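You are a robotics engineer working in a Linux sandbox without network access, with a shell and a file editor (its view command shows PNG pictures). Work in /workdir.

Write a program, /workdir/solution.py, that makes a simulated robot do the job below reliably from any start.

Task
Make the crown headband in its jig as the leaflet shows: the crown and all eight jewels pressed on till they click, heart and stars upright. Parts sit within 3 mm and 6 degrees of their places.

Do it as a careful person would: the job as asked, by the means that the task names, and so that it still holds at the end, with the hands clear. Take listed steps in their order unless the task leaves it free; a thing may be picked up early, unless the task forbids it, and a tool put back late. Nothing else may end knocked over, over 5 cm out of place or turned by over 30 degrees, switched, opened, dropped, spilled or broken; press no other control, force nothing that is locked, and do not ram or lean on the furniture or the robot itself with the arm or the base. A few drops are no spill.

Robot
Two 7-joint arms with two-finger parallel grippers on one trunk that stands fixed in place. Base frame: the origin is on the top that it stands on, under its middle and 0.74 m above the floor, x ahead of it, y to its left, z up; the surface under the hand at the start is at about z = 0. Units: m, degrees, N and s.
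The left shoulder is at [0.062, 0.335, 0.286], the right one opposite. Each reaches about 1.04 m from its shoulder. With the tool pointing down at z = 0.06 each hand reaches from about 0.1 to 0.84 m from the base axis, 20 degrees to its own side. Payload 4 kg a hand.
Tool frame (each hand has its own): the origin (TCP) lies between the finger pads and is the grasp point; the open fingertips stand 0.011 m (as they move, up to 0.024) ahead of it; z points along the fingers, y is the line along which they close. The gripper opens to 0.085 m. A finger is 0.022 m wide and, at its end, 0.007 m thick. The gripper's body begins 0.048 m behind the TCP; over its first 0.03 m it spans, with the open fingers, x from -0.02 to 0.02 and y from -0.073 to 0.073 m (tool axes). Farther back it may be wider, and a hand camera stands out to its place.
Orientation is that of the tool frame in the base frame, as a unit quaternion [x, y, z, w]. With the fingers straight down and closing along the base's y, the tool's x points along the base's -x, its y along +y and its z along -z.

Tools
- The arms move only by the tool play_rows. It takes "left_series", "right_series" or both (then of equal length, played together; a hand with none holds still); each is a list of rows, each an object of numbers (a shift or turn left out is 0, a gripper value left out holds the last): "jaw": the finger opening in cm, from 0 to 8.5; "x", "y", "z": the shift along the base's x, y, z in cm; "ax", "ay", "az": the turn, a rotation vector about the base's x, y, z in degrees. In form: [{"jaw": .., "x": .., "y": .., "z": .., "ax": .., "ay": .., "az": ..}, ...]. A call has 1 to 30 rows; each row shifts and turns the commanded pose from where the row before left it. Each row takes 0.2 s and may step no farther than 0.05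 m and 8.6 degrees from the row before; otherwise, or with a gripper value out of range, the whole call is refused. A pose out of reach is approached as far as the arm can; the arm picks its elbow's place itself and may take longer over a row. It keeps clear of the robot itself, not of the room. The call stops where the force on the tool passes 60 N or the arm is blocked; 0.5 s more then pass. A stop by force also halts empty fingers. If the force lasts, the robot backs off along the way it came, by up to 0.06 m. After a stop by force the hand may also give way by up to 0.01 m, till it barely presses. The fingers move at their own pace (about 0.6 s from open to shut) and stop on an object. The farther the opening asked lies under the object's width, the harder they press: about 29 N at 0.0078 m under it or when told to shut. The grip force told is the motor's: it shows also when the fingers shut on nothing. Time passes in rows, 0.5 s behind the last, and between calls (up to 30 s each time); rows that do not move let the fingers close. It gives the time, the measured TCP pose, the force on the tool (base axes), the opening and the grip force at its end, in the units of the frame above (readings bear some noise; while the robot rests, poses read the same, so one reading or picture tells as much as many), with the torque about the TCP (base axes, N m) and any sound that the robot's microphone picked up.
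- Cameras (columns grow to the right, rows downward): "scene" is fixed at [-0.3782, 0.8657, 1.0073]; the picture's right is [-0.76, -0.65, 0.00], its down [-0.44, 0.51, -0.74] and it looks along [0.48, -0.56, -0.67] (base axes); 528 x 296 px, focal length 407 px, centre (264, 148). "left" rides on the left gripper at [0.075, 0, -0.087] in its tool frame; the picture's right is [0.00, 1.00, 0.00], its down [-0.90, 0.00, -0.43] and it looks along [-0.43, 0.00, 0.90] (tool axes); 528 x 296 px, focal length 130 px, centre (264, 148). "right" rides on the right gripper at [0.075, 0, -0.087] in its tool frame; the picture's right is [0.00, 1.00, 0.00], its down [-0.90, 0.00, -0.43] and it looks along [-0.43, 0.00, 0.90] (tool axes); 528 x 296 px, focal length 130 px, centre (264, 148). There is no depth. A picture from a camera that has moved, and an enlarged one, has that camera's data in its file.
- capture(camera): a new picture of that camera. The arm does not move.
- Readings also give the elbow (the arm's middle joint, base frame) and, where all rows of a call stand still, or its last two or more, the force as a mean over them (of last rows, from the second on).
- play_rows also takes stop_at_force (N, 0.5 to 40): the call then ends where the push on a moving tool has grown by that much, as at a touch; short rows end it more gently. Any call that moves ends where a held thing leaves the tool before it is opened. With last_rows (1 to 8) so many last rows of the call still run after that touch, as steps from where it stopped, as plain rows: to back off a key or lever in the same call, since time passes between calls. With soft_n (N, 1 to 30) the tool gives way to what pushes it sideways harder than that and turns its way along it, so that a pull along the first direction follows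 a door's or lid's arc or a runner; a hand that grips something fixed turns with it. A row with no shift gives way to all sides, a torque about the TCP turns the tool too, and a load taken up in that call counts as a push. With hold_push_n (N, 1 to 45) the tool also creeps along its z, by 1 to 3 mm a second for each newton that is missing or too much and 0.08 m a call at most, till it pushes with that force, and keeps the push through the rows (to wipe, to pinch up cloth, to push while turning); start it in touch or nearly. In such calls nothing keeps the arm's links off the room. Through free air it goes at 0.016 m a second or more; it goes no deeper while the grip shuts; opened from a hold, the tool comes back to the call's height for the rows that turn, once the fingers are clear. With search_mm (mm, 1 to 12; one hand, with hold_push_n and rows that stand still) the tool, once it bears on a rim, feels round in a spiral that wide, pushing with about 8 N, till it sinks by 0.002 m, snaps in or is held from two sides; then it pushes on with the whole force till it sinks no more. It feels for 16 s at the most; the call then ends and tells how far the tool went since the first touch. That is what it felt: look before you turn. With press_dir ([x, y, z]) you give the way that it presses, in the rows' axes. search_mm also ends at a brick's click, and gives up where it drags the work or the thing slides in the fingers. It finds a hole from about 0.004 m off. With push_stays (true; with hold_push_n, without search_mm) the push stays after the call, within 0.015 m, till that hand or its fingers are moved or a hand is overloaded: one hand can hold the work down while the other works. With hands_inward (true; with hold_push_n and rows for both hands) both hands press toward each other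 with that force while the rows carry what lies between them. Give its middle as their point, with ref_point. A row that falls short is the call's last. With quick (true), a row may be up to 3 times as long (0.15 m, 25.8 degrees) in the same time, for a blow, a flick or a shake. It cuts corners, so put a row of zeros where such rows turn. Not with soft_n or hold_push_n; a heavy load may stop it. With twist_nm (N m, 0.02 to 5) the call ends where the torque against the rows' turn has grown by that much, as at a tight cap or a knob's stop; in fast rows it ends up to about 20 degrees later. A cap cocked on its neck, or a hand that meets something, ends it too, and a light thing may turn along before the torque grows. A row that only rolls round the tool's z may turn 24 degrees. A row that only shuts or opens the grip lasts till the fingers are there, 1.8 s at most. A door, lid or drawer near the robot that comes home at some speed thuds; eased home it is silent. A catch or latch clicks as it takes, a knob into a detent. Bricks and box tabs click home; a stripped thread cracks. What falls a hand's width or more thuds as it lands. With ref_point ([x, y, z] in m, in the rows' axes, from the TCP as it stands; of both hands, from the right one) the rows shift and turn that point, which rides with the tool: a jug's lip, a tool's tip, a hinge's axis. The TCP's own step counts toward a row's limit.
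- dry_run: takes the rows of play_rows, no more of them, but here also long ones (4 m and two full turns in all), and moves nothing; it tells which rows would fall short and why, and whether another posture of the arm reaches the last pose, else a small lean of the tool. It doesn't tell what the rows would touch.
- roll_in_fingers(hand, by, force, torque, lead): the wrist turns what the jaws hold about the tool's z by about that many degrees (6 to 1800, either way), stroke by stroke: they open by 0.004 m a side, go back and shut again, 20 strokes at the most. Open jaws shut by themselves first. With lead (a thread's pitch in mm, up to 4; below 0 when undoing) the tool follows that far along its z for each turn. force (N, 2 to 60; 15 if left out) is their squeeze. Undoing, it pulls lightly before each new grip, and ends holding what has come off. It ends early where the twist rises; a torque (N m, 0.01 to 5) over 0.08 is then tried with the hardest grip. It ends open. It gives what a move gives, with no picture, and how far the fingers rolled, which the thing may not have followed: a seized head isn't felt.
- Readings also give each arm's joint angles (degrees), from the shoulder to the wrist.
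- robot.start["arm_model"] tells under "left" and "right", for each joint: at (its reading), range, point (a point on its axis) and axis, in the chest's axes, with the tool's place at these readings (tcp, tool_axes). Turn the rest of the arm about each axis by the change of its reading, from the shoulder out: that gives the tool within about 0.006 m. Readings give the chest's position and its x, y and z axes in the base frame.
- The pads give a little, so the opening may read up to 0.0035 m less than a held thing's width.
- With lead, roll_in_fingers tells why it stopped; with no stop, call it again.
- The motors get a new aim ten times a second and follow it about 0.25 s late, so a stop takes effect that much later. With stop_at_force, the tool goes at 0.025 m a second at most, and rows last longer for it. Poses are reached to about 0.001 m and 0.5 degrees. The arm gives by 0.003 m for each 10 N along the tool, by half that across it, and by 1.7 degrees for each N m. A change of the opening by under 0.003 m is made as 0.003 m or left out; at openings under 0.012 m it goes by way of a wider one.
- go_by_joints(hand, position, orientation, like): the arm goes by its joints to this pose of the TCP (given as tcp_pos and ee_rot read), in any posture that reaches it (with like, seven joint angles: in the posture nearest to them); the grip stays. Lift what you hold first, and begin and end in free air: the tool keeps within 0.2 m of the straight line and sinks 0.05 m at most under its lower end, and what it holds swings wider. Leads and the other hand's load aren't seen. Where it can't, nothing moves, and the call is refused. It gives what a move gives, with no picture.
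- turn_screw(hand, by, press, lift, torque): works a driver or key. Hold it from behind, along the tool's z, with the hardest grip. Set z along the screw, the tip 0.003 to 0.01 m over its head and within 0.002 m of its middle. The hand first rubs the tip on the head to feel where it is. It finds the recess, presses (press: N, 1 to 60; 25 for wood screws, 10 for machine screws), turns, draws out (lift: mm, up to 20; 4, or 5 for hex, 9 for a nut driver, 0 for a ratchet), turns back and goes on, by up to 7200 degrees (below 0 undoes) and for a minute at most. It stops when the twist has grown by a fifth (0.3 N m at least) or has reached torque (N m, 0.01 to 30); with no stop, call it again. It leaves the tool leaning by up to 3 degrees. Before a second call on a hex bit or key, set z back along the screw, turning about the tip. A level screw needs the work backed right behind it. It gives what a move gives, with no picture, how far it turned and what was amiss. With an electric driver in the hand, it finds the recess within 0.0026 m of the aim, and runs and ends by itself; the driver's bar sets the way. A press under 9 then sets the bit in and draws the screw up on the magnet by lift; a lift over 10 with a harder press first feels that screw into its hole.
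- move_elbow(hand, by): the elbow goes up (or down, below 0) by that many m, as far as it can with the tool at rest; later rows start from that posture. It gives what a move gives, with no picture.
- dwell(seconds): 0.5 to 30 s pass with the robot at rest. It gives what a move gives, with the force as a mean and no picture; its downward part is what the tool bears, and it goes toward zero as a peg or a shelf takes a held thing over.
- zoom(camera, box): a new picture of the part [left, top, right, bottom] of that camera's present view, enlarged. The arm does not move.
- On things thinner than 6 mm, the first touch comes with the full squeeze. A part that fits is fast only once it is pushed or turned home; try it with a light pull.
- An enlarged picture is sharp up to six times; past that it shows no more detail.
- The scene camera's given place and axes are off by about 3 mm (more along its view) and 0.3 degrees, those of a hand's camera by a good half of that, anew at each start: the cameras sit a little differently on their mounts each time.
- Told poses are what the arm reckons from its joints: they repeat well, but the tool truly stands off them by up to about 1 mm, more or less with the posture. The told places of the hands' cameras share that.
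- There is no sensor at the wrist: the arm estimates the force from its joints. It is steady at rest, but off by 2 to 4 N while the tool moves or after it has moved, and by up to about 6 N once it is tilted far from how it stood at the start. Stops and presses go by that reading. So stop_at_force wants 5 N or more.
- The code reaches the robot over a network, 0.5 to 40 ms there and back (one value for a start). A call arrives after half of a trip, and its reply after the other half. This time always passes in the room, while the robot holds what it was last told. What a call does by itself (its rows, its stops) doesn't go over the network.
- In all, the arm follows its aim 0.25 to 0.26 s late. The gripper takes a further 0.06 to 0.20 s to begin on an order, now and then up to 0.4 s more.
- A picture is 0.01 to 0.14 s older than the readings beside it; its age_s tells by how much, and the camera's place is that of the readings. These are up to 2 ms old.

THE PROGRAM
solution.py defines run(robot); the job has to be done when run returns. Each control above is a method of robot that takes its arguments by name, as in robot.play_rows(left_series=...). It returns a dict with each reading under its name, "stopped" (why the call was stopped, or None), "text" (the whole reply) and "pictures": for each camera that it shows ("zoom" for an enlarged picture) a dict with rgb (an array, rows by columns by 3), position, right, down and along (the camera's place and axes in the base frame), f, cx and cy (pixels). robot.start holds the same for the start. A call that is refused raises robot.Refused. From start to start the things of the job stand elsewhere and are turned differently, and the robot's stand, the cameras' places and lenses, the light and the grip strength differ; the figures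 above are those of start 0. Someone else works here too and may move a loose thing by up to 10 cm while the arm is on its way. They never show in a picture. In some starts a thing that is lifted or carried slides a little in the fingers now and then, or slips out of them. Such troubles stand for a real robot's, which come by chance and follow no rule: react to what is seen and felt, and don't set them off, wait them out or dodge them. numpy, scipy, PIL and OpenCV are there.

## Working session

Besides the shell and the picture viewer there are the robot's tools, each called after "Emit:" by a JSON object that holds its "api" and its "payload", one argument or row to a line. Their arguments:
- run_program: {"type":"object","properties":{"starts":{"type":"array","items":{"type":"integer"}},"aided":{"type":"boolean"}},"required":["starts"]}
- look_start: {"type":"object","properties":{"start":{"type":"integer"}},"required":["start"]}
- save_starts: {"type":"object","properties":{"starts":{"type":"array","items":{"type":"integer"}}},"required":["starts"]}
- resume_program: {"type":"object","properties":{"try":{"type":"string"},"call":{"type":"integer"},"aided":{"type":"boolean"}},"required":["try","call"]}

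Start 0 reads:
t: 0.0
left_tcp_pos: [0.5128, 0.4427, 0.2751]
left_ee_rot: [0.0, 1.0, 0.0, 0.0]
left_ft_force: [0.0, 0.0, 0.0]
left_torque: [0.0, 0.0, 0.0]
left_width: 0.0853
left_grip_force: 0.0
left_joint angles: [16.7, 27.7, 48.7, 84.5, -21.0, 77.2, -146.6]
left_elbow: [0.2539, 0.2801, 0.6561]
right_tcp_pos: [0.4549, -0.0673, 0.2733]
right_ee_rot: [0.001, 1.0, -0.001, 0.001]
right_ft_force: [0.0, 0.0, 0.0]
right_torque: [0.0, 0.0, 0.0]
right_width: 0.0853
right_grip_force: 0.0
right_joint angles: [19.6, 25.9, -21.7, 81.4, 9.8, 74.5, 137.9]
right_elbow: [0.2331, -0.2751, 0.665]
chest position: [0.0001, 0.0001, 0.2858]
chest axes: [[1.0, -0.0004, 0.0], [0.0004, 1.0, 0.0], [0.0, 0.0, 1.0]]
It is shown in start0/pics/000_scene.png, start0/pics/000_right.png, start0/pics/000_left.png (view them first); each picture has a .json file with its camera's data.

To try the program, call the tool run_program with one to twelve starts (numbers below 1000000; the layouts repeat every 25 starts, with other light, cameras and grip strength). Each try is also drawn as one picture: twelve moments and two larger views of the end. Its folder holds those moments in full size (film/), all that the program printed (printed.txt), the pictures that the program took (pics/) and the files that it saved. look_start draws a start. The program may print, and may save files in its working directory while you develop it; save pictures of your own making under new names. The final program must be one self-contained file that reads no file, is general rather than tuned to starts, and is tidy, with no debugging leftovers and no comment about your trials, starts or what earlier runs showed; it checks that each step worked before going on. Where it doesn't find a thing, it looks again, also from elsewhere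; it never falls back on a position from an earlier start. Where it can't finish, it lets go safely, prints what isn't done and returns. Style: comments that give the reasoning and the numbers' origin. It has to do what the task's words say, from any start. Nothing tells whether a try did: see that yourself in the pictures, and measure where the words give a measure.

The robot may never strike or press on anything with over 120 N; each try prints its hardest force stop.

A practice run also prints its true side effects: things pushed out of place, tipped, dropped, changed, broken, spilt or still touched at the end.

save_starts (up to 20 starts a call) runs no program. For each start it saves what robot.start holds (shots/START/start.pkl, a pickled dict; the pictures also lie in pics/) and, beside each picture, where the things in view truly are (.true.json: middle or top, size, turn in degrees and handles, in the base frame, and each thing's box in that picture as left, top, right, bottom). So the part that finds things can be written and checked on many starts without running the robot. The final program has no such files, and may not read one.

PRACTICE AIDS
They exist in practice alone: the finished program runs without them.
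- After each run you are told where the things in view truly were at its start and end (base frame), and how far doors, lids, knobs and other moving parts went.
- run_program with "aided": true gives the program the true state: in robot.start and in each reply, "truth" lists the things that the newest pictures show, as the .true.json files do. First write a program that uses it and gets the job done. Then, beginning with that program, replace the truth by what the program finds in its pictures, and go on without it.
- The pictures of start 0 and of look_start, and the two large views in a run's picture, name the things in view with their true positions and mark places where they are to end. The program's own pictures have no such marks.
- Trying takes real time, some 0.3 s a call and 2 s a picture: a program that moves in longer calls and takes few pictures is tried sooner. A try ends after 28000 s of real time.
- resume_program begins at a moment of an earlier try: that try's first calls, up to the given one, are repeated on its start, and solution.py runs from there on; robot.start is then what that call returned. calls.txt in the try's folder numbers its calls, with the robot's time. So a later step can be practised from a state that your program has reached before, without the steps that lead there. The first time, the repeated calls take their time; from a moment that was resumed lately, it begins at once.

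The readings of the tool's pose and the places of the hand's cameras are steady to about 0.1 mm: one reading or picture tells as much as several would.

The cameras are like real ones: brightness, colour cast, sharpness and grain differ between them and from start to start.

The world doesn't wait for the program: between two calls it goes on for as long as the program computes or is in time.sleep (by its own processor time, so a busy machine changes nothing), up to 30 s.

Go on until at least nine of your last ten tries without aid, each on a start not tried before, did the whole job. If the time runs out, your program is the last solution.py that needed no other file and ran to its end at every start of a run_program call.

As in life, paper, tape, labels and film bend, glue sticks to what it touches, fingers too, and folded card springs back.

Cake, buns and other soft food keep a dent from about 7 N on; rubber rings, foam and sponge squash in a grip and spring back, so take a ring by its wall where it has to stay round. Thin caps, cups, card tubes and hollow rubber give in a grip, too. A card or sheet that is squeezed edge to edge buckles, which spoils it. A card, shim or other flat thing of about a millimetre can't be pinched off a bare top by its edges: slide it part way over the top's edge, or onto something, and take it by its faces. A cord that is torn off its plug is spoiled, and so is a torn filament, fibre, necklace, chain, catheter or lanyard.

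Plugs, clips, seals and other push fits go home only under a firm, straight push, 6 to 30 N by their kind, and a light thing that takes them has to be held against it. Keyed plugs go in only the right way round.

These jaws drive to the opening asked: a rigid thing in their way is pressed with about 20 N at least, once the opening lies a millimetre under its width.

```bash
cd /workdir; ls -laR . | head -50; for f in start0/pics/*.json; do echo $f; cat $f; echo; done; nproc; python3 -V
```

```text
.:
total 16
drwxr-xr-x  4 agent agent 4096 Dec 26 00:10 .
drwxr-xr-x 22 root  root  4096 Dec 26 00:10 ..
drwxr-xr-x  2 agent agent 4096 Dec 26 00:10 pics
drwxr-xr-x  3 agent agent 4096 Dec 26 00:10 start0

./pics:
total 8
drwxr-xr-x 2 agent agent 4096 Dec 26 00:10 .
drwxr-xr-x 4 agent agent 4096 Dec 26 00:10 ..

./start0:
total 12
drwxr-xr-x 3 agent agent 4096 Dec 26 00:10 .
drwxr-xr-x 4 agent agent 4096 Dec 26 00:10 ..
drwxr-xr-x 2 agent agent 4096 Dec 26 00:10 pics

./start0/pics:
total 732
drwxr-xr-x 2 agent agent   4096 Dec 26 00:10 .
drwxr-xr-x 3 agent agent   4096 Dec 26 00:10 ..
-rw-r--r-- 1 agent agent    193 Jan  1  1970 000_left.json
-rw-r--r-- 1 agent agent 210124 Jan  1  1970 000_left.png
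-rw-r--r-- 1 agent agent    197 Jan  1  1970 000_right.json
-rw-r--r-- 1 agent agent 250849 Jan  1  1970 000_right.png
-rw-r--r-- 1 agent agent    199 Jan  1  1970 000_scene.json
-rw-r--r-- 1 agent agent 261191 Jan  1  1970 000_scene.png
start0/pics/000_left.json
{"position": [0.4363, 0.443, 0.362], "right": [-0.0013, 1.0, 0.0007], "down": [0.9026, 0.0009, 0.4303], "along": [0.4303, 0.0013, -0.9026], "f": 130.0, "cx": 264.0, "cy": 148.0, "age_s": 0.036}
start0/pics/000_right.json
{"position": [0.3799, -0.0671, 0.3602], "right": [0.0009, 1.0, 0.0002], "down": [0.9016, -0.0009, 0.4327], "along": [0.4327, -0.0003, -0.9016], "f": 130.0, "cx": 264.0, "cy": 148.0, "age_s": 0.028}
start0/pics/000_scene.json
{"position": [-0.3782, 0.8657, 1.0073], "right": [-0.7617, -0.6479, 0.0], "down": [-0.4365, 0.5132, -0.739], "along": [0.4788, -0.5629, -0.6737], "f": 406.6, "cx": 264.0, "cy": 148.0, "age_s": 0.034}
2
Python 3.13.15
```

View /workdir/start0/pics/000_scene.png

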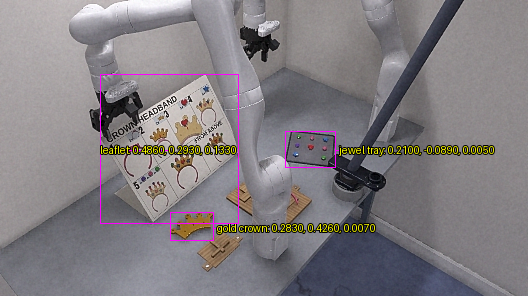

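View /workdir/start0/pics/000_right.png

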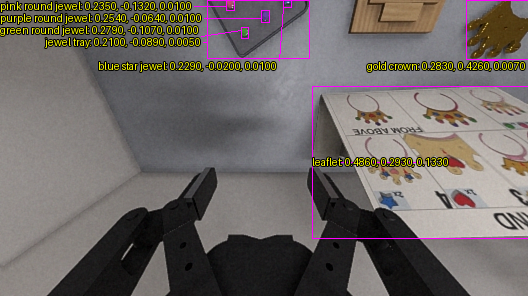

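View /workdir/start0/pics/000_left.png

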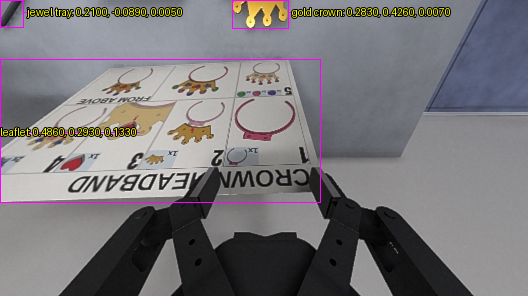

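Emit:
{"api": "save_starts", "payload": {
  "starts": [0,1,2,3,4,5,6,7,8,9,10,11,12,13,14,15,16,17,18,19]
}}

```text
shots/0: start.pkl, pics/000_scene.true.json, pics/000_right.true.json, pics/000_left.true.json
shots/1: start.pkl, pics/000_scene.true.json, pics/000_right.true.json, pics/000_left.true.json
shots/2: start.pkl, pics/000_scene.true.json, pics/000_right.true.json, pics/000_left.true.json
shots/3: start.pkl, pics/000_scene.true.json, pics/000_right.true.json, pics/000_left.true.json
shots/4: start.pkl, pics/000_scene.true.json, pics/000_right.true.json, pics/000_left.true.json
shots/5: start.pkl, pics/000_scene.true.json, pics/000_right.true.json, pics/000_left.true.json
shots/6: start.pkl, pics/000_scene.true.json, pics/000_right.true.json, pics/000_left.true.json
shots/7: start.pkl, pics/000_scene.true.json, pics/000_right.true.json, pics/000_left.true.json
shots/8: start.pkl, pics/000_scene.true.json, pics/000_right.true.json, pics/000_left.true.json
shots/9: start.pkl, pics/000_scene.true.json, pics/000_right.true.json, pics/000_left.true.json
shots/10: start.pkl, pics/000_scene.true.json, pics/000_right.true.json, pics/000_left.true.json
shots/11: start.pkl, pics/000_scene.true.json, pics/000_right.true.json, pics/000_left.true.json
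shots/12: start.pkl, pics/000_scene.true.json, pics/000_right.true.json, pics/000_left.true.json
shots/13: start.pkl, pics/000_scene.true.json, pics/000_right.true.json, pics/000_left.true.json
shots/14: start.pkl, pics/000_scene.true.json, pics/000_right.true.json, pics/000_left.true.json
shots/15: start.pkl, pics/000_scene.true.json, pics/000_right.true.json, pics/000_left.true.json
shots/16: start.pkl, pics/000_scene.true.json, pics/000_right.true.json, pics/000_left.true.json
shots/17: start.pkl, pics/000_scene.true.json, pics/000_right.true.json, pics/000_left.true.json
shots/18: start.pkl, pics/000_scene.true.json, pics/000_right.true.json, pics/000_left.true.json
shots/19: start.pkl, pics/000_scene.true.json, pics/000_right.true.json, pics/000_left.true.json
```

Emit:
{"api": "look_start", "payload": {
  "start": 1
}}

```text
t: 0.0
left_tcp_pos: [0.3716, -0.0576, 0.2827]
left_ee_rot: [0.0, 1.0, 0.0, 0.0]
left_ft_force: [0.0, 0.0, 0.0]
left_torque: [0.0, 0.0, 0.0]
left_width: 0.0851
left_grip_force: 0.2
left_joint angles: [51.4, 26.9, 0.5, 75.7, -0.3, 77.4, 129.2]
left_elbow: [0.1829, 0.185, 0.6611]
right_tcp_pos: [0.4407, -0.6103, 0.2596]
right_ee_rot: [0.0, 1.0, -0.001, 0.001]
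right_ft_force: [0.0, 0.0, 0.0]
right_torque: [0.0, 0.0, 0.0]
right_width: 0.0851
right_grip_force: 0.1
right_joint angles: [-23.9, 24.8, 19.1, 84.6, -8.3, 71.9, -136.1]
right_elbow: [0.2211, -0.4072, 0.667]
chest position: [-0.0001, 0.0001, 0.2856]
chest axes: [[1.0, 0.0002, 0.0], [-0.0002, 1.0, 0.0], [0.0, 0.0, 1.0]]
pictures: runs/002_start1/pics/000_scene.png, runs/002_start1/pics/000_right.png, runs/002_start1/pics/000_left.png
```

```bash
cd /workdir; ls -R shots/0 runs; cat shots/0/pics/*.true.json; python3 -c "
import pickle
d=pickle.load(open('shots/0/start.pkl','rb'))
for k,v in d.items():
    if k!='pictures': print(k,':',v)
for k,v in d['pictures'].items(): print(k,{a:(b.shape if a=='rgb' else b) for a,b in v.items()})
"
```

```text
runs:
002_start1

runs/002_start1:
pics

runs/002_start1/pics:
000_left.json
000_left.png
000_right.json
000_right.png
000_scene.json
000_scene.png

shots/0:
pics
start.pkl

shots/0/pics:
000_left.json
000_left.png
000_left.true.json
000_right.json
000_right.png
000_right.true.json
000_scene.json
000_scene.png
000_scene.true.json
{"time_s": 0.0, "things": [{"name": "gold crown", "centre": [0.283, 0.426, 0.007], "size": [0.138, 0.087, 0.017], "yaw": -109.0, "tilt": 5, "foot_top_z": [-0.005, 0.019], "box": [232, 0, 288, 28]}, {"name": "blue star jewel", "centre": [0.229, -0.02, 0.01], "size": [0.022, 0.021, 0.012], "yaw": -46.0, "tilt": 0, "foot_top_z": [0.004, 0.016]}, {"name": "pink round jewel", "centre": [0.235, -0.132, 0.01], "size": [0.015, 0.016, 0.012], "yaw": -51.0, "tilt": 0, "foot_top_z": [0.004, 0.016]}, {"name": "purple round jewel", "centre": [0.254, -0.064, 0.01], "size": [0.015, 0.016, 0.012], "yaw": -60.0, "tilt": 0, "foot_top_z": [0.004, 0.016]}, {"name": "green round jewel", "centre": [0.279, -0.107, 0.01], "size":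 [0.015, 0.016, 0.012], "yaw": -60.0, "tilt": 0, "foot_top_z": [0.004, 0.016]}, {"name": "leaflet", "centre": [0.486, 0.293, 0.133], "size": [0.42, 0.193, 0.265], "yaw": -88.0, "tilt": 0, "foot_top_z": [0.0, 0.265], "box": [0, 59, 320, 202]}, {"name": "jewel tray", "centre": [0.21, -0.089, 0.005], "size": [0.17, 0.17, 0.009], "yaw": -60.0, "tilt": 0, "foot_top_z": [0.0, 0.009], "box": [0, 0, 23, 27]}]}{"time_s": 0.0, "things": [{"name": "gold crown", "centre": [0.283, 0.426, 0.007], "size": [0.138, 0.087, 0.017], "yaw": -109.0, "tilt": 5, "foot_top_z": [-0.005, 0.019], "box": [466, 0, 528, 59]}, {"name": "blue star jewel", "centre": [0.229, -0.02, 0.01], "size": [0.022, 0.021, 0.012], "yaw": -46.0, "tilt": 0, "foot_top_z": [0.004, 0.016], "box": [283, 0, 291, 7]}, {"name": "pink round jewel", "centre": [0.235, -0.132, 0.01], "size": [0.015, 0.016, 0.012], "yaw": -51.0, "tilt": 0, "foot_top_z": [0.004, 0.016], "box": [226, 0, 234, 10]}, {"name": "purple round jewel", "centre": [0.254, -0.064, 0.01], "size": [0.015, 0.016, 0.012], "yaw": -60.0, "tilt": 0, "foot_top_z": [0.004, 0.016], "box": [261, 10, 269, 22]}, {"name": "green round jewel", "centre": [0.279, -0.107, 0.01], "size": [0.015, 0.016, 0.012], "yaw": -60.0, "tilt": 0, "foot_top_z": [0.004, 0.016], "box": [241, 27, 248, 38]}, {"name": "leaflet", "centre": [0.486, 0.293, 0.133], "size": [0.42, 0.193, 0.265], "yaw": -88.0, "tilt": 0, "foot_top_z": [0.0, 0.265], "box": [312, 86, 528, 238]}, {"name": "jewel tray", "centre": [0.21, -0.089, 0.005], "size": [0.17, 0.17, 0.009], "yaw": -60.0, "tilt": 0, "foot_top_z": [0.0, 0.009], "box": [207, 0, 309, 58]}]}{"time_s": 0.0, "things": [{"name": "gold crown", "centre": [0.283, 0.426, 0.007], "size": [0.138, 0.087, 0.017], "yaw": -109.0, "tilt": 5, "foot_top_z": [-0.005, 0.019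], "box": [170, 212, 213, 240]}, {"name": "blue star jewel", "centre": [0.229, -0.02, 0.01], "size": [0.022, 0.021, 0.012], "yaw": -46.0, "tilt": 0, "foot_top_z": [0.004, 0.016]}, {"name": "pink round jewel", "centre": [0.235, -0.132, 0.01], "size": [0.015, 0.016, 0.012], "yaw": -51.0, "tilt": 0, "foot_top_z": [0.004, 0.016]}, {"name": "purple round jewel", "centre": [0.254, -0.064, 0.01], "size": [0.015, 0.016, 0.012], "yaw": -60.0, "tilt": 0, "foot_top_z": [0.004, 0.016]}, {"name": "green round jewel", "centre": [0.279, -0.107, 0.01], "size": [0.015, 0.016, 0.012], "yaw": -60.0, "tilt": 0, "foot_top_z": [0.004, 0.016]}, {"name": "leaflet", "centre": [0.486, 0.293, 0.133], "size": [0.42, 0.193, 0.265], "yaw": -88.0, "tilt": 0, "foot_top_z": [0.0, 0.265], "box": [100, 74, 238, 223]}, {"name": "jewel tray", "centre": [0.21, -0.089, 0.005], "size": [0.17, 0.17, 0.009], "yaw": -60.0, "tilt": 0, "foot_top_z": [0.0, 0.009], "box": [285, 131, 335, 167]}]}stopped : None
text : t: 0.0
left_tcp_pos: [0.5128, 0.4427, 0.2751]
left_ee_rot: [0.0, 1.0, 0.0, 0.0]
left_ft_force: [0.0, 0.0, 0.0]
left_torque: [0.0, 0.0, 0.0]
left_width: 0.0853
left_grip_force: 0.0
left_joint angles: [16.7, 27.7, 48.7, 84.5, -21.0, 77.2, -146.6]
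left_elbow: [0.2539, 0.2801, 0.6561]
right_tcp_pos: [0.4549, -0.0673, 0.2733]
right_ee_rot: [0.001, 1.0, -0.001, 0.001]
right_ft_force: [0.0, 0.0, 0.0]
right_torque: [0.0, 0.0, 0.0]
right_width: 0.0853
right_grip_force: 0.0
right_joint angles: [19.6, 25.9, -21.7, 81.4, 9.8, 74.5, 137.9]
right_elbow: [0.2331, -0.2751, 0.665]
chest position: [0.0001, 0.0001, 0.2858]
chest axes: [[1.0, -0.0004, 0.0], [0.0004, 1.0, 0.0], [0.0, 0.0, 1.0]]
t : 0.0
left_tcp_pos : [0.5128, 0.4427, 0.2751]
left_ee_rot : [0.0, 1.0, 0.0, 0.0]
left_ft_force : [0.0, 0.0, 0.0]
left_torque : [0.0, 0.0, 0.0]
left_width : 0.0853
left_grip_force : 0.0
left_joint angles : [16.7, 27.7, 48.7, 84.5, -21.0, 77.2, -146.6]
left_elbow : [0.2539, 0.2801, 0.6561]
right_tcp_pos : [0.4549, -0.0673, 0.2733]
right_ee_rot : [0.001, 1.0, -0.001, 0.001]
right_ft_force : [0.0, 0.0, 0.0]
right_torque : [0.0, 0.0, 0.0]
right_width : 0.0853
right_grip_force : 0.0
right_joint angles : [19.6, 25.9, -21.7, 81.4, 9.8, 74.5, 137.9]
right_elbow : [0.2331, -0.2751, 0.665]
chest position : [0.0001, 0.0001, 0.2858]
chest axes : [[1.0, -0.0004, 0.0], [0.0004, 1.0, 0.0], [0.0, 0.0, 1.0]]
arm_model : {'left': {'at': [16.69, 27.69, 48.71, 84.53, -20.98, 77.25, -146.62], 'range': [[-175.0, 175.0], [-126.0, 126.0], [-175.0, 175.0], [2.0, 145.0], [-175.0, 175.0], [-117.0, 117.0], [-175.0, 175.0]], 'point': [[0.06, 0.33, -0.1283], [0.0615, 0.3351, 0.0], [0.157, 0.3132, 0.1863], [0.2535, 0.2798, 0.3704], [0.4261, 0.3864, 0.3221], [0.5125, 0.4431, 0.2987], [0.5126, 0.443, 0.1313]], 'axis': [[0.0, 0.0, -1.0], [0.2873, 0.9579, 0.0], [0.4451, -0.1335, 0.8855], [-0.4477, 0.8232, 0.3492], [0.8144, 0.5366, -0.2208], [-0.5502, 0.835, 0.0], [-0.0001, -0.0001, -1.0]], 'slides': [False, False, False, False, False, False, False], 'tcp': [0.5126, 0.443, -0.0108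], 'tool_axes': [[-1.0, 0.0, 0.0001], [0.0, 1.0, -0.0001], [-0.0001, -0.0001, -1.0]]}, 'right': {'at': [19.63, 25.87, -21.69, 81.36, 9.75, 74.54, 137.95], 'range': [[-175.0, 175.0], [-126.0, 126.0], [-175.0, 175.0], [2.0, 145.0], [-175.0, 175.0], [-117.0, 117.0], [-175.0, 175.0]], 'point': [[0.06, -0.33, -0.1283], [0.0618, -0.3351, 0.0], [0.1504, -0.3102, 0.1893], [0.2329, -0.2745, 0.3797], [0.3784, -0.1355, 0.3253], [0.4543, -0.0671, 0.2972], [0.4546, -0.0672, 0.1297]], 'axis': [[0.0, 0.0, 1.0], [-0.336, 0.9419, 0.0], [-0.4109, -0.1466, -0.8998], [-0.6254, 0.7635, 0.1612], [-0.7175, -0.6439, 0.2657], [-0.6683, 0.7439, -0.0021], [-0.0021, 0.0009, 1.0]], 'slides': [False, False, False, False, False, False, False], 'tcp': [0.4549, -0.0673, -0.0123], 'tool_axes': [[-1.0, 0.002, -0.0021], [0.002, 1.0, -0.0009], [0.0021, -0.0009, -1.0]]}}
scene {'position': array([-0.3782,  0.8657,  1.0073]), 'right': array([-0.7617, -0.6479,  0.    ]), 'down': array([-0.4365,  0.5132, -0.739 ]), 'along': array([ 0.4788, -0.5629, -0.6737]), 'f': 406.6, 'cx': 264.0, 'cy': 148.0, 'age_s': 0.034, 'rgb': (296, 528, 3)}
right {'position': array([ 0.3799, -0.0671,  0.3602]), 'right': array([9.e-04, 1.e+00, 2.e-04]), 'down': array([ 9.016e-01, -9.000e-04,  4.327e-01]), 'along': array([ 4.327e-01, -3.000e-04, -9.016e-01]), 'f': 130.0, 'cx': 264.0, 'cy': 148.0, 'age_s': 0.028, 'rgb': (296, 528, 3)}
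left {'position': array([0.4363, 0.443 , 0.362 ]), 'right': array([-1.3e-03,  1.0e+00,  7.0e-04]), 'down': array([9.026e-01, 9.000e-04, 4.303e-01]), 'along': array([ 0.4303,  0.0013, -0.9026]), 'f': 130.0, 'cx': 264.0, 'cy': 148.0, 'age_s': 0.036, 'rgb': (296, 528, 3)}
```

View /workdir/runs/002_start1/pics/000_scene.png

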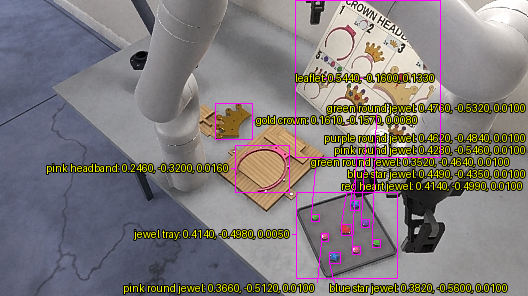

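Emit:
{"api": "save_starts", "payload": {
  "starts": [20,21,22,23,24]
}}

```text
shots/20: start.pkl, pics/000_scene.true.json, pics/000_right.true.json, pics/000_left.true.json
shots/21: start.pkl, pics/000_scene.true.json, pics/000_right.true.json, pics/000_left.true.json
shots/22: start.pkl, pics/000_scene.true.json, pics/000_right.true.json, pics/000_left.true.json
shots/23: start.pkl, pics/000_scene.true.json, pics/000_right.true.json, pics/000_left.true.json
shots/24: start.pkl, pics/000_scene.true.json, pics/000_right.true.json, pics/000_left.true.json
```

```bash
cd /workdir; mkdir -p my; cat > my/mont.py <<'E'
import pickle, numpy as np
from PIL import Image, ImageDraw
for k,(a,b) in enumerate([(0,9),(9,18),(18,20)]):
    ims=[]
    for s in range(a,b):
        d=pickle.load(open(f'shots/{s}/start.pkl','rb'))
        im=Image.fromarray(d['pictures']['scene']['rgb']); ImageDraw.Draw(im).text((3,3),str(s),fill=(255,255,0))
        ims.append(im)
    M=Image.new('RGB',(528*3,296*3))
    for i,im in enumerate(ims): M.paste(im,(528*(i%3),296*(i//3)))
    M.save(f'my/mont{k}.png')
E
python3 my/mont.py
```

```text
(no output)
```

View /workdir/my/mont0.png

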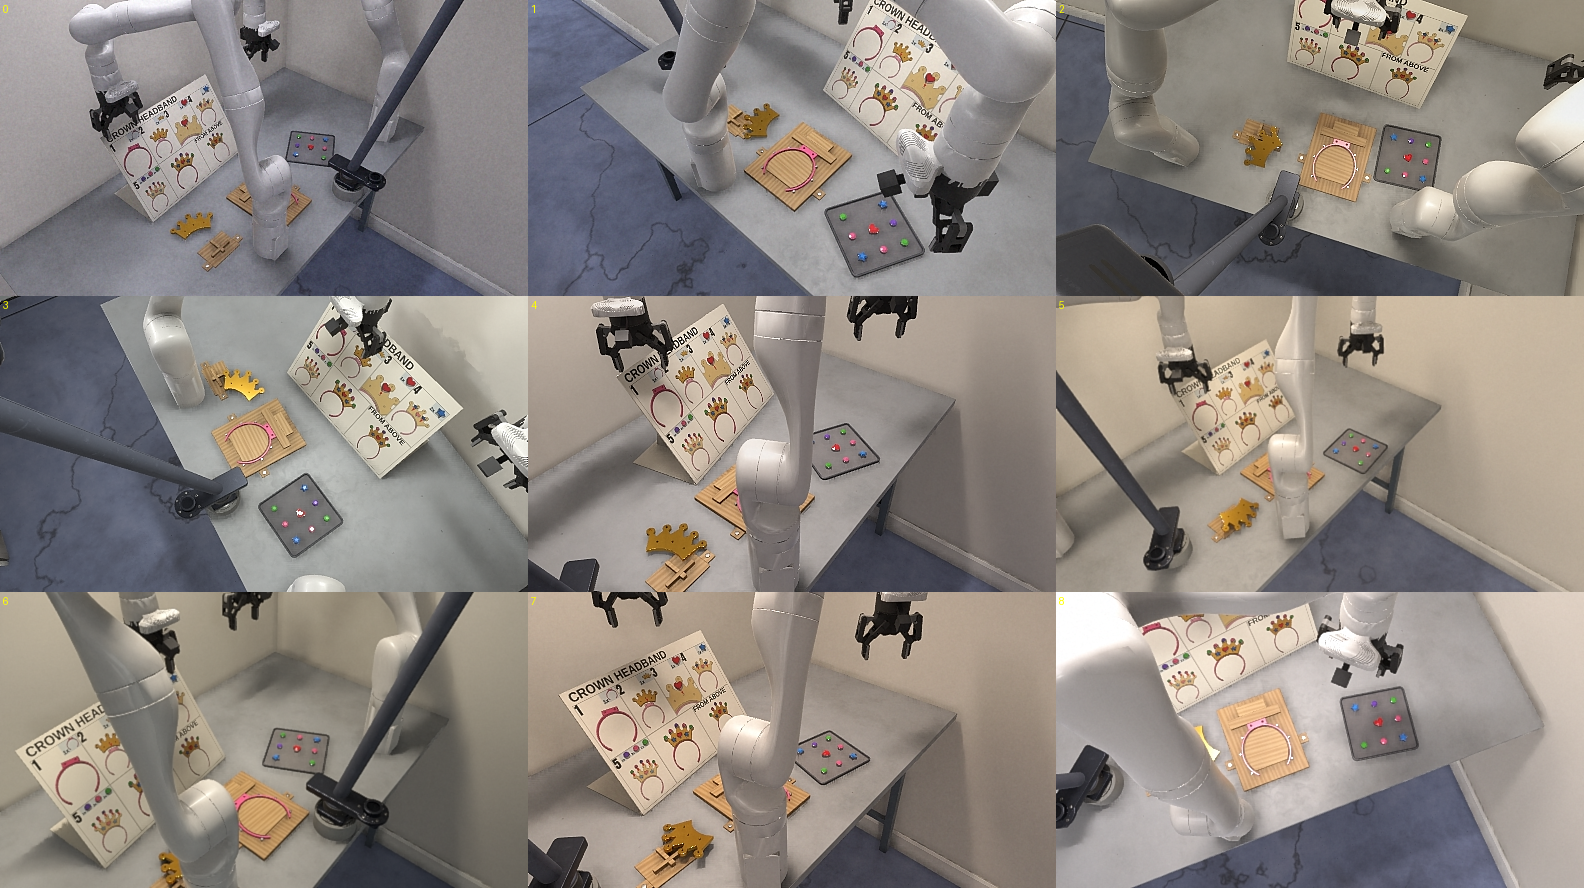

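View /workdir/my/mont1.png

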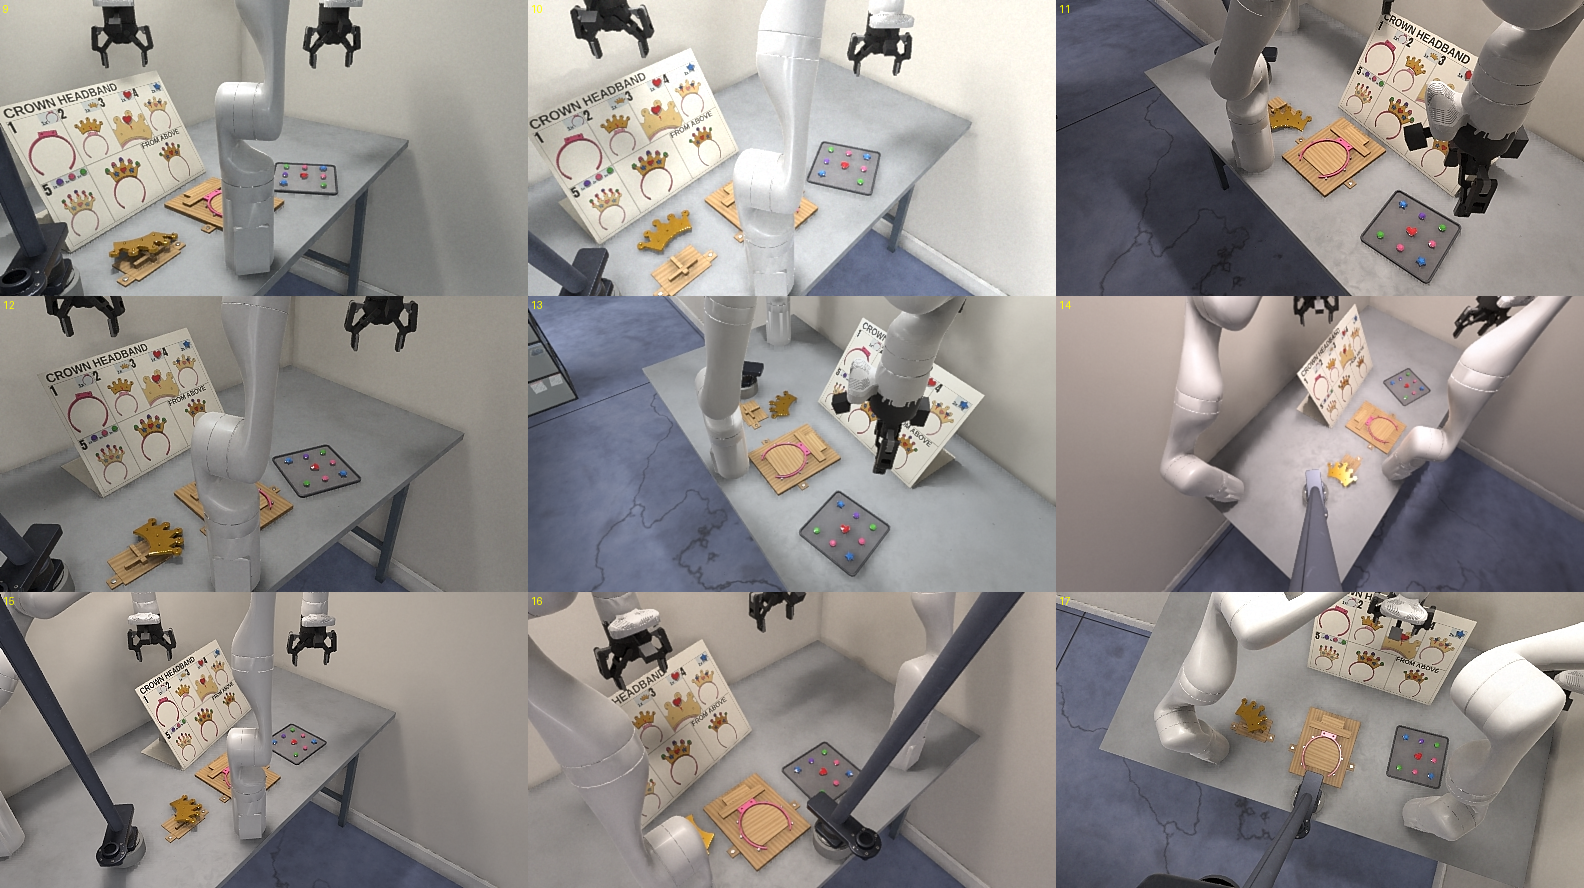

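```bash
cd /workdir; cat > my/tab.py <<'E'
import json,glob,pickle,numpy as np
for s in range(25):
    T={}
    for f in glob.glob(f'shots/{s}/pics/*.true.json'):
        for t in json.load(open(f))['things']:
            T[(t['name'],tuple(t['centre']))]=t
    d=pickle.load(open(f'shots/{s}/start.pkl','rb'))
    print(s,'L',d['left_tcp_pos'],'R',d['right_tcp_pos'],'cam',d['pictures']['scene']['position'],d['pictures']['scene']['f'],d['pictures']['left']['f'],d['pictures']['right']['f'])
    for k,t in sorted(T.items()):
        if 'round' in k[0] or 'star' in k[0]:
            if s>1: continue
        print('    ',t['name'],t['centre'],t['size'],t['yaw'],t['tilt'],t['foot_top_z'],{a:b for a,b in t.items() if a not in('name','centre','size','yaw','tilt','foot_top_z','box')} or '')
E
python3 my/tab.py
```

```text
0 L [0.5128, 0.4427, 0.2751] R [0.4549, -0.0673, 0.2733] cam [-0.3782  0.8657  1.0073] 406.6 130.0 130.0
     blue star jewel [0.229, -0.02, 0.01] [0.022, 0.021, 0.012] -46.0 0 [0.004, 0.016] 
     gold crown [0.283, 0.426, 0.007] [0.138, 0.087, 0.017] -109.0 5 [-0.005, 0.019] 
     green round jewel [0.279, -0.107, 0.01] [0.015, 0.016, 0.012] -60.0 0 [0.004, 0.016] 
     jewel tray [0.21, -0.089, 0.005] [0.17, 0.17, 0.009] -60.0 0 [0.0, 0.009] 
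     leaflet [0.486, 0.293, 0.133] [0.42, 0.193, 0.265] -88.0 0 [0.0, 0.265] 
     pink round jewel [0.235, -0.132, 0.01] [0.015, 0.016, 0.012] -51.0 0 [0.004, 0.016] 
     purple round jewel [0.254, -0.064, 0.01] [0.015, 0.016, 0.012] -60.0 0 [0.004, 0.016] 
1 L [0.3716, -0.0576, 0.2827] R [0.4407, -0.6103, 0.2596] cam [ 0.2196 -0.8956  0.7909] 390.6 130.0 130.0
     blue star jewel [0.382, -0.56, 0.01] [0.022, 0.021, 0.012] -94.0 0 [0.004, 0.016] 
     blue star jewel [0.449, -0.435, 0.01] [0.022, 0.021, 0.012] -60.0 0 [0.004, 0.016] 
     gold crown [0.161, -0.157, 0.008] [0.138, 0.087, 0.017] 65.0 0 [0.0, 0.017] 
     green round jewel [0.352, -0.464, 0.01] [0.015, 0.016, 0.012] -74.0 0 [0.004, 0.016] 
     green round jewel [0.476, -0.532, 0.01] [0.015, 0.016, 0.012] -74.0 0 [0.004, 0.016] 
     jewel tray [0.414, -0.498, 0.005] [0.17, 0.17, 0.009] -74.0 0 [0.0, 0.009] 
     leaflet [0.544, -0.16, 0.133] [0.42, 0.193, 0.265] -57.0 0 [0.0, 0.265] 
     pink headband [0.246, -0.32, 0.016] [0.12, 0.132, 0.008] -45.0 0 [0.012, 0.02] 
     pink round jewel [0.366, -0.512, 0.01] [0.015, 0.016, 0.012] -54.0 0 [0.004, 0.016] 
     pink round jewel [0.428, -0.546, 0.01] [0.015, 0.016, 0.012] -65.0 0 [0.004, 0.016] 
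     purple round jewel [0.462, -0.484, 0.01] [0.015, 0.016, 0.012] -74.0 0 [0.004, 0.016] 
     red heart jewel [0.414, -0.499, 0.01] [0.024, 0.022, 0.012] -49.0 0 [0.004, 0.016] 
2 L [0.3695, -0.0714, 0.3561] R [0.3648, -0.5096, 0.3551] cam [-0.0453 -0.1189  1.0631] 377.1 130.0 130.0
     gold crown [0.13, 0.114, 0.016] [0.138, 0.087, 0.017] -22.0 12 [-0.01, 0.042] 
     jewel tray [0.224, -0.292, 0.005] [0.17, 0.17, 0.009] -86.0 0 [0.0, 0.009] 
     leaflet [0.487, -0.086, 0.133] [0.42, 0.193, 0.265] -94.0 0 [0.0, 0.265] 
     pink headband [0.148, -0.1, 0.016] [0.12, 0.132, 0.008] -90.0 0 [0.012, 0.02] 
     red heart jewel [0.223, -0.292, 0.01] [0.024, 0.022, 0.012] -61.0 0 [0.004, 0.016] 
3 L [0.4448, 0.1157, 0.268] R [0.4673, -0.2773, 0.3547] cam [-0.0061 -0.2604  1.0411] 385.7 130.0 130.0
     gold crown [0.216, 0.278, 0.011] [0.138, 0.087, 0.017] -55.0 8 [-0.008, 0.03] 
     leaflet [0.473, 0.051, 0.133] [0.42, 0.193, 0.265] -83.0 0 [0.0, 0.265] 
     pink headband [0.148, 0.1, 0.016] [0.12, 0.132, 0.008] -90.0 0 [0.012, 0.02] 
     red heart jewel [0.161, -0.144, 0.01] [0.024, 0.022, 0.012] -60.0 0 [0.004, 0.016] 
4 L [0.4515, -0.0874, 0.2611] R [0.4405, -0.6109, 0.3057] cam [-0.3669 -0.3014  0.7114] 406.6 130.0 130.0
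     gold crown [0.168, -0.132, 0.007] [0.138, 0.087, 0.017] -114.0 5 [-0.006, 0.021] 
     jewel tray [0.401, -0.527, 0.005] [0.17, 0.17, 0.009] -73.0 0 [0.0, 0.009] 
     leaflet [0.552, -0.2, 0.133] [0.42, 0.193, 0.265] -32.0 0 [0.0, 0.265] 
     pink headband [0.246, -0.32, 0.016] [0.12, 0.132, 0.008] -45.0 0 [0.012, 0.02] 
     red heart jewel [0.4, -0.527, 0.01] [0.024, 0.022, 0.012] -48.0 0 [0.004, 0.016] 
5 L [0.3727, -0.0495, 0.2757] R [0.4813, -0.5787, 0.2727] cam [-0.6659 -0.3362  0.9662] 406.6 130.0 130.0
     gold crown [0.095, -0.177, 0.017] [0.138, 0.087, 0.017] 137.0 20 [-0.012, 0.046] 
     jewel tray [0.354, -0.56, 0.005] [0.17, 0.17, 0.009] -41.0 0 [0.0, 0.009] 
     leaflet [0.497, -0.171, 0.133] [0.42, 0.193, 0.265] -43.0 0 [0.0, 0.265] 
     pink headband [0.246, -0.32, 0.016] [0.12, 0.132, 0.008] -45.0 0 [0.012, 0.02] 
     red heart jewel [0.353, -0.561, 0.01] [0.024, 0.022, 0.012] -16.0 0 [0.004, 0.016] 
6 L [0.4455, 0.1131, 0.2801] R [0.4884, -0.2408, 0.2843] cam [-0.2627  0.5658  0.7622] 403.7 130.0 130.0
     gold crown [0.202, 0.299, 0.014] [0.138, 0.087, 0.017] -52.0 9 [-0.006, 0.034] 
     jewel tray [0.22, -0.152, 0.005] [0.17, 0.17, 0.009] -63.0 0 [0.0, 0.009] 
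     leaflet [0.427, 0.218, 0.133] [0.42, 0.193, 0.265] -83.0 0 [0.0, 0.265] 
     pink headband [0.148, 0.1, 0.016] [0.12, 0.132, 0.008] -90.0 0 [0.012, 0.02] 
     red heart jewel [0.22, -0.153, 0.01] [0.024, 0.022, 0.012] -38.0 0 [0.004, 0.016] 
7 L [0.4536, -0.074, 0.3562] R [0.4329, -0.6339, 0.2696] cam [-0.3939 -0.3535  0.6257] 381.1 130.0 130.0
     gold crown [0.132, -0.17, 0.014] [0.138, 0.087, 0.017] 42.0 11 [-0.01, 0.038] 
     jewel tray [0.396, -0.501, 0.005] [0.17, 0.17, 0.009] -58.0 0 [0.0, 0.009] 
     leaflet [0.443, -0.105, 0.133] [0.42, 0.193, 0.265] -34.0 0 [0.0, 0.265] 
     pink headband [0.246, -0.32, 0.016] [0.12, 0.132, 0.008] -45.0 0 [0.012, 0.02] 
     red heart jewel [0.396, -0.502, 0.01] [0.024, 0.022, 0.012] -33.0 0 [0.004, 0.016] 
8 L [0.4538, -0.0765, 0.3561] R [0.4068, -0.4671, 0.3131] cam [ 0.0917 -0.5335  0.9885] 406.6 130.0 130.0
     gold crown [0.171, -0.167, 0.008] [0.138, 0.087, 0.017] 60.0 0 [0.0, 0.017] 
     jewel tray [0.418, -0.554, 0.005] [0.17, 0.17, 0.009] -55.0 0 [0.0, 0.009] 
     leaflet [0.457, -0.12, 0.133] [0.42, 0.193, 0.265] -36.0 0 [0.0, 0.265] 
     pink headband [0.246, -0.32, 0.016] [0.12, 0.132, 0.008] -45.0 0 [0.012, 0.02] 
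     red heart jewel [0.417, -0.555, 0.01] [0.024, 0.022, 0.012] -30.0 0 [0.004, 0.016] 
9 L [0.5365, -0.0849, 0.2891] R [0.4442, -0.6076, 0.2867] cam [-0.569  -0.2402  0.4728] 406.6 130.0 130.0
     gold crown [0.113, -0.138, 0.019] [0.138, 0.087, 0.017] 122.0 14 [-0.007, 0.046] 
     jewel tray [0.364, -0.523, 0.005] [0.17, 0.17, 0.009] -18.0 0 [0.0, 0.009] 
     leaflet [0.356, -0.063, 0.133] [0.42, 0.193, 0.265] -40.0 0 [0.0, 0.265] 
     pink headband [0.246, -0.32, 0.016] [0.12, 0.132, 0.008] -45.0 0 [0.012, 0.02] 
     red heart jewel [0.364, -0.524, 0.01] [0.024, 0.022, 0.012] 7.0 0 [0.004, 0.016] 
10 L [0.3749, -0.0312, 0.3523] R [0.4669, -0.59, 0.2483] cam [-0.4011 -0.3552  0.7421] 406.6 130.0 130.0
     gold crown [0.19, -0.091, 0.007] [0.138, 0.087, 0.017] -42.0 5 [-0.005, 0.019] 
     jewel tray [0.39, -0.524, 0.005] [0.17, 0.17, 0.009] -19.0 0 [0.0, 0.009] 
     leaflet [0.375, -0.026, 0.133] [0.42, 0.193, 0.265] -43.0 0 [0.0, 0.265] 
     pink headband [0.246, -0.32, 0.016] [0.12, 0.132, 0.008] -45.0 0 [0.012, 0.02] 
     red heart jewel [0.39, -0.525, 0.01] [0.024, 0.022, 0.012] 6.0 0 [0.004, 0.016] 
11 L [0.3762, -0.0021, 0.2756] R [0.4492, -0.6034, 0.2972] cam [ 0.2646 -0.9512  0.7544] 374.1 130.0 130.0
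     gold crown [0.124, -0.185, 0.013] [0.138, 0.087, 0.017] 5.0 10 [-0.01, 0.037] 
     jewel tray [0.442, -0.524, 0.005] [0.17, 0.17, 0.009] -34.0 0 [0.0, 0.009] 
     leaflet [0.478, -0.203, 0.133] [0.42, 0.193, 0.265] -47.0 0 [0.0, 0.265] 
     pink headband [0.246, -0.32, 0.016] [0.12, 0.132, 0.008] -45.0 0 [0.012, 0.02] 
     red heart jewel [0.441, -0.525, 0.01] [0.024, 0.022, 0.012] -9.0 0 [0.004, 0.016] 
12 L [0.3757, -0.0174, 0.3534] R [0.4332, -0.6149, 0.3091] cam [-0.4332 -0.4005  0.6187] 406.6 130.0 130.0
     gold crown [0.139, -0.175, 0.013] [0.138, 0.087, 0.017] -141.0 13 [-0.012, 0.037] 
     jewel tray [0.388, -0.499, 0.005] [0.17, 0.17, 0.009] -66.0 0 [0.0, 0.009] 
     leaflet [0.487, -0.059, 0.133] [0.42, 0.193, 0.265] -37.0 0 [0.0, 0.265] 
     red heart jewel [0.387, -0.5, 0.01] [0.024, 0.022, 0.012] -41.0 0 [0.004, 0.016] 
13 L [0.5421, -0.0332, 0.2899] R [0.4208, -0.4658, 0.3184] cam [ 0.3349 -0.8843  0.7996] 342.7 130.0 130.0
     gold crown [0.146, -0.056, 0.007] [0.138, 0.087, 0.017] 82.0 5 [-0.005, 0.019] 
     jewel tray [0.393, -0.475, 0.005] [0.17, 0.17, 0.009] -31.0 0 [0.0, 0.009] 
     leaflet [0.48, -0.102, 0.133] [0.42, 0.193, 0.265] -46.0 0 [0.0, 0.265] 
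     pink headband [0.211, -0.284, 0.016] [0.12, 0.132, 0.008] -45.0 0 [0.012, 0.02] 
     red heart jewel [0.393, -0.476, 0.01] [0.024, 0.022, 0.012] -6.0 0 [0.004, 0.016] 
14 L [0.5381, -0.0759, 0.3283] R [0.4442, -0.6071, 0.2975] cam [-0.1045 -0.0072  0.8   ] 196.9 130.0 130.0
     gold crown [0.07, -0.114, 0.017] [0.138, 0.087, 0.017] -129.0 14 [-0.011, 0.045] 
     jewel tray [0.456, -0.505, 0.005] [0.17, 0.17, 0.009] -66.0 0 [0.0, 0.009] 
     leaflet [0.501, -0.163, 0.133] [0.42, 0.193, 0.265] -39.0 0 [0.0, 0.265] 
     red heart jewel [0.456, -0.506, 0.01] [0.024, 0.022, 0.012] -41.0 0 [0.004, 0.016] 
15 L [0.5404, -0.0564, 0.2965] R [0.4079, -0.5443, 0.3271] cam [-0.7037 -0.2983  0.8968] 406.6 130.0 130.0
     gold crown [0.125, -0.153, 0.016] [0.138, 0.087, 0.017] -164.0 11 [-0.008, 0.04] 
     jewel tray [0.418, -0.511, 0.005] [0.17, 0.17, 0.009] -49.0 0 [0.0, 0.009] 
     leaflet [0.534, -0.175, 0.133] [0.42, 0.193, 0.265] -35.0 0 [0.0, 0.265] 
     pink headband [0.246, -0.32, 0.016] [0.12, 0.132, 0.008] -45.0 0 [0.012, 0.02] 
     red heart jewel [0.418, -0.512, 0.01] [0.024, 0.022, 0.012] -24.0 0 [0.004, 0.016] 
16 L [0.4247, 0.1744, 0.3364] R [0.42, -0.1885, 0.3281] cam [-0.2734  0.3785  0.8465] 387.6 130.0 130.0
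     gold crown [0.233, 0.253, 0.007] [0.138, 0.087, 0.017] 8.0 5 [-0.005, 0.019] 
     jewel tray [0.159, -0.125, 0.005] [0.17, 0.17, 0.009] -92.0 0 [0.0, 0.009] 
     leaflet [0.468, 0.145, 0.133] [0.42, 0.193, 0.265] -78.0 0 [0.0, 0.265] 
     pink headband [0.148, 0.1, 0.016] [0.12, 0.132, 0.008] -90.0 0 [0.012, 0.02] 
     red heart jewel [0.158, -0.125, 0.01] [0.024, 0.022, 0.012] -67.0 0 [0.004, 0.016] 
17 L [0.4522, -0.0841, 0.3109] R [0.3994, -0.4305, 0.3269] cam [-0.0235 -0.0446  1.0713] 343.7 130.0 130.0
     gold crown [0.196, 0.249, 0.017] [0.138, 0.087, 0.017] -125.0 12 [-0.006, 0.041] 
     jewel tray [0.229, -0.286, 0.005] [0.17, 0.17, 0.009] -87.0 0 [0.0, 0.009] 
     leaflet [0.501, -0.073, 0.133] [0.42, 0.193, 0.265] -91.0 0 [0.0, 0.265] 
     pink headband [0.148, 0.0, 0.016] [0.12, 0.132, 0.008] -90.0 0 [0.012, 0.02] 
     red heart jewel [0.228, -0.286, 0.01] [0.024, 0.022, 0.012] -62.0 0 [0.004, 0.016] 
18 L [0.5427, -0.0283, 0.3116] R [0.406, -0.451, 0.3441] cam [ 0.0984 -0.5091  1.0006] 253.6 130.0 130.0
     jewel tray [0.392, -0.46, 0.005] [0.17, 0.17, 0.009] -46.0 0 [0.0, 0.009] 
     leaflet [0.468, -0.121, 0.133] [0.42, 0.193, 0.265] -38.0 0 [0.0, 0.265] 
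     pink headband [0.246, -0.32, 0.016] [0.12, 0.132, 0.008] -45.0 0 [0.012, 0.02] 
     red heart jewel [0.392, -0.461, 0.01] [0.024, 0.022, 0.012] -21.0 0 [0.004, 0.016] 
19 L [0.3746, -0.0331, 0.2811] R [0.4486, -0.5308, 0.3154] cam [-0.5178 -0.4453  1.118 ] 406.6 130.0 130.0
     gold crown [0.163, -0.117, 0.008] [0.138, 0.087, 0.017] 72.0 1 [-0.001, 0.017] 
     jewel tray [0.38, -0.534, 0.005] [0.17, 0.17, 0.009] -42.0 0 [0.0, 0.009] 
     leaflet [0.439, -0.062, 0.133] [0.42, 0.193, 0.265] -34.0 0 [0.0, 0.265] 
     pink headband [0.246, -0.32, 0.016] [0.12, 0.132, 0.008] -45.0 0 [0.012, 0.02] 
     red heart jewel [0.38, -0.535, 0.01] [0.024, 0.022, 0.012] -17.0 0 [0.004, 0.016] 
20 L [0.3763, -0.008, 0.2788] R [0.4076, -0.4769, 0.2706] cam [ 0.2762 -1.0812  0.6055] 386.1 130.0 130.0
     gold crown [0.136, -0.211, 0.01] [0.138, 0.087, 0.017] 37.0 4 [-0.002, 0.022] 
     jewel tray [0.438, -0.517, 0.005] [0.17, 0.17, 0.009] -76.0 0 [0.0, 0.009] 
     leaflet [0.426, -0.1, 0.133] [0.42, 0.193, 0.265] -57.0 0 [0.0, 0.265] 
     pink headband [0.246, -0.32, 0.016] [0.12, 0.132, 0.008] -45.0 0 [0.012, 0.02] 
     red heart jewel [0.437, -0.518, 0.01] [0.024, 0.022, 0.012] -51.0 0 [0.004, 0.016] 
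21 L [0.5404, -0.0582, 0.3075] R [0.4556, -0.5241, 0.3551] cam [ 0.2706 -1.0178  0.6744] 364.8 130.0 130.0
     gold crown [0.132, -0.204, 0.01] [0.138, 0.087, 0.017] -152.0 9 [-0.01, 0.03] 
     jewel tray [0.398, -0.529, 0.005] [0.17, 0.17, 0.009] -31.0 0 [0.0, 0.009] 
     leaflet [0.554, -0.197, 0.133] [0.42, 0.193, 0.265] -66.0 0 [0.0, 0.265] 
     pink headband [0.246, -0.32, 0.016] [0.12, 0.132, 0.008] -45.0 0 [0.012, 0.02] 
     red heart jewel [0.398, -0.53, 0.01] [0.024, 0.022, 0.012] -6.0 0 [0.004, 0.016] 
22 L [0.451, -0.0905, 0.3056] R [0.4209, -0.4661, 0.3494] cam [ 0.3246 -0.9413  0.744 ] 364.5 130.0 130.0
     gold crown [0.169, -0.143, 0.01] [0.138, 0.087, 0.017] -102.0 9 [-0.01, 0.029] 
     jewel tray [0.466, -0.511, 0.005] [0.17, 0.17, 0.009] -81.0 0 [0.0, 0.009] 
     leaflet [0.427, -0.081, 0.133] [0.42, 0.193, 0.265] -43.0 0 [0.0, 0.265] 
     pink headband [0.246, -0.32, 0.016] [0.12, 0.132, 0.008] -45.0 0 [0.012, 0.02] 
     red heart jewel [0.465, -0.512, 0.01] [0.024, 0.022, 0.012] -56.0 0 [0.004, 0.016] 
23 L [0.5376, -0.0782, 0.2987] R [0.4264, -0.5886, 0.2919] cam [-1.6636  0.0636  0.878 ] 406.6 130.0 130.0
     gold crown [0.177, -0.107, 0.007] [0.138, 0.087, 0.017] 50.0 5 [-0.005, 0.019] 
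     jewel tray [0.337, -0.494, 0.005] [0.17, 0.17, 0.009] -19.0 0 [0.0, 0.009] 
     leaflet [0.494, -0.12, 0.133] [0.42, 0.193, 0.265] -53.0 0 [0.0, 0.265] 
     red heart jewel [0.337, -0.495, 0.01] [0.024, 0.022, 0.012] 6.0 0 [0.004, 0.016] 
24 L [0.5415, -0.0429, 0.2976] R [0.4552, -0.5326, 0.2686] cam [-0.5452 -0.2492  0.4951] 406.6 130.0 130.0
     gold crown [0.098, -0.184, 0.017] [0.138, 0.087, 0.017] -56.0 13 [-0.009, 0.042] 
     jewel tray [0.391, -0.524, 0.005] [0.17, 0.17, 0.009] -49.0 0 [0.0, 0.009] 
     leaflet [0.384, -0.053, 0.133] [0.42, 0.193, 0.265] -37.0 0 [0.0, 0.265] 
     pink headband [0.246, -0.32, 0.016] [0.12, 0.132, 0.008] -45.0 0 [0.012, 0.02] 
     red heart jewel [0.391, -0.525, 0.01] [0.024, 0.022, 0.012] -24.0 0 [0.004, 0.016] 
```

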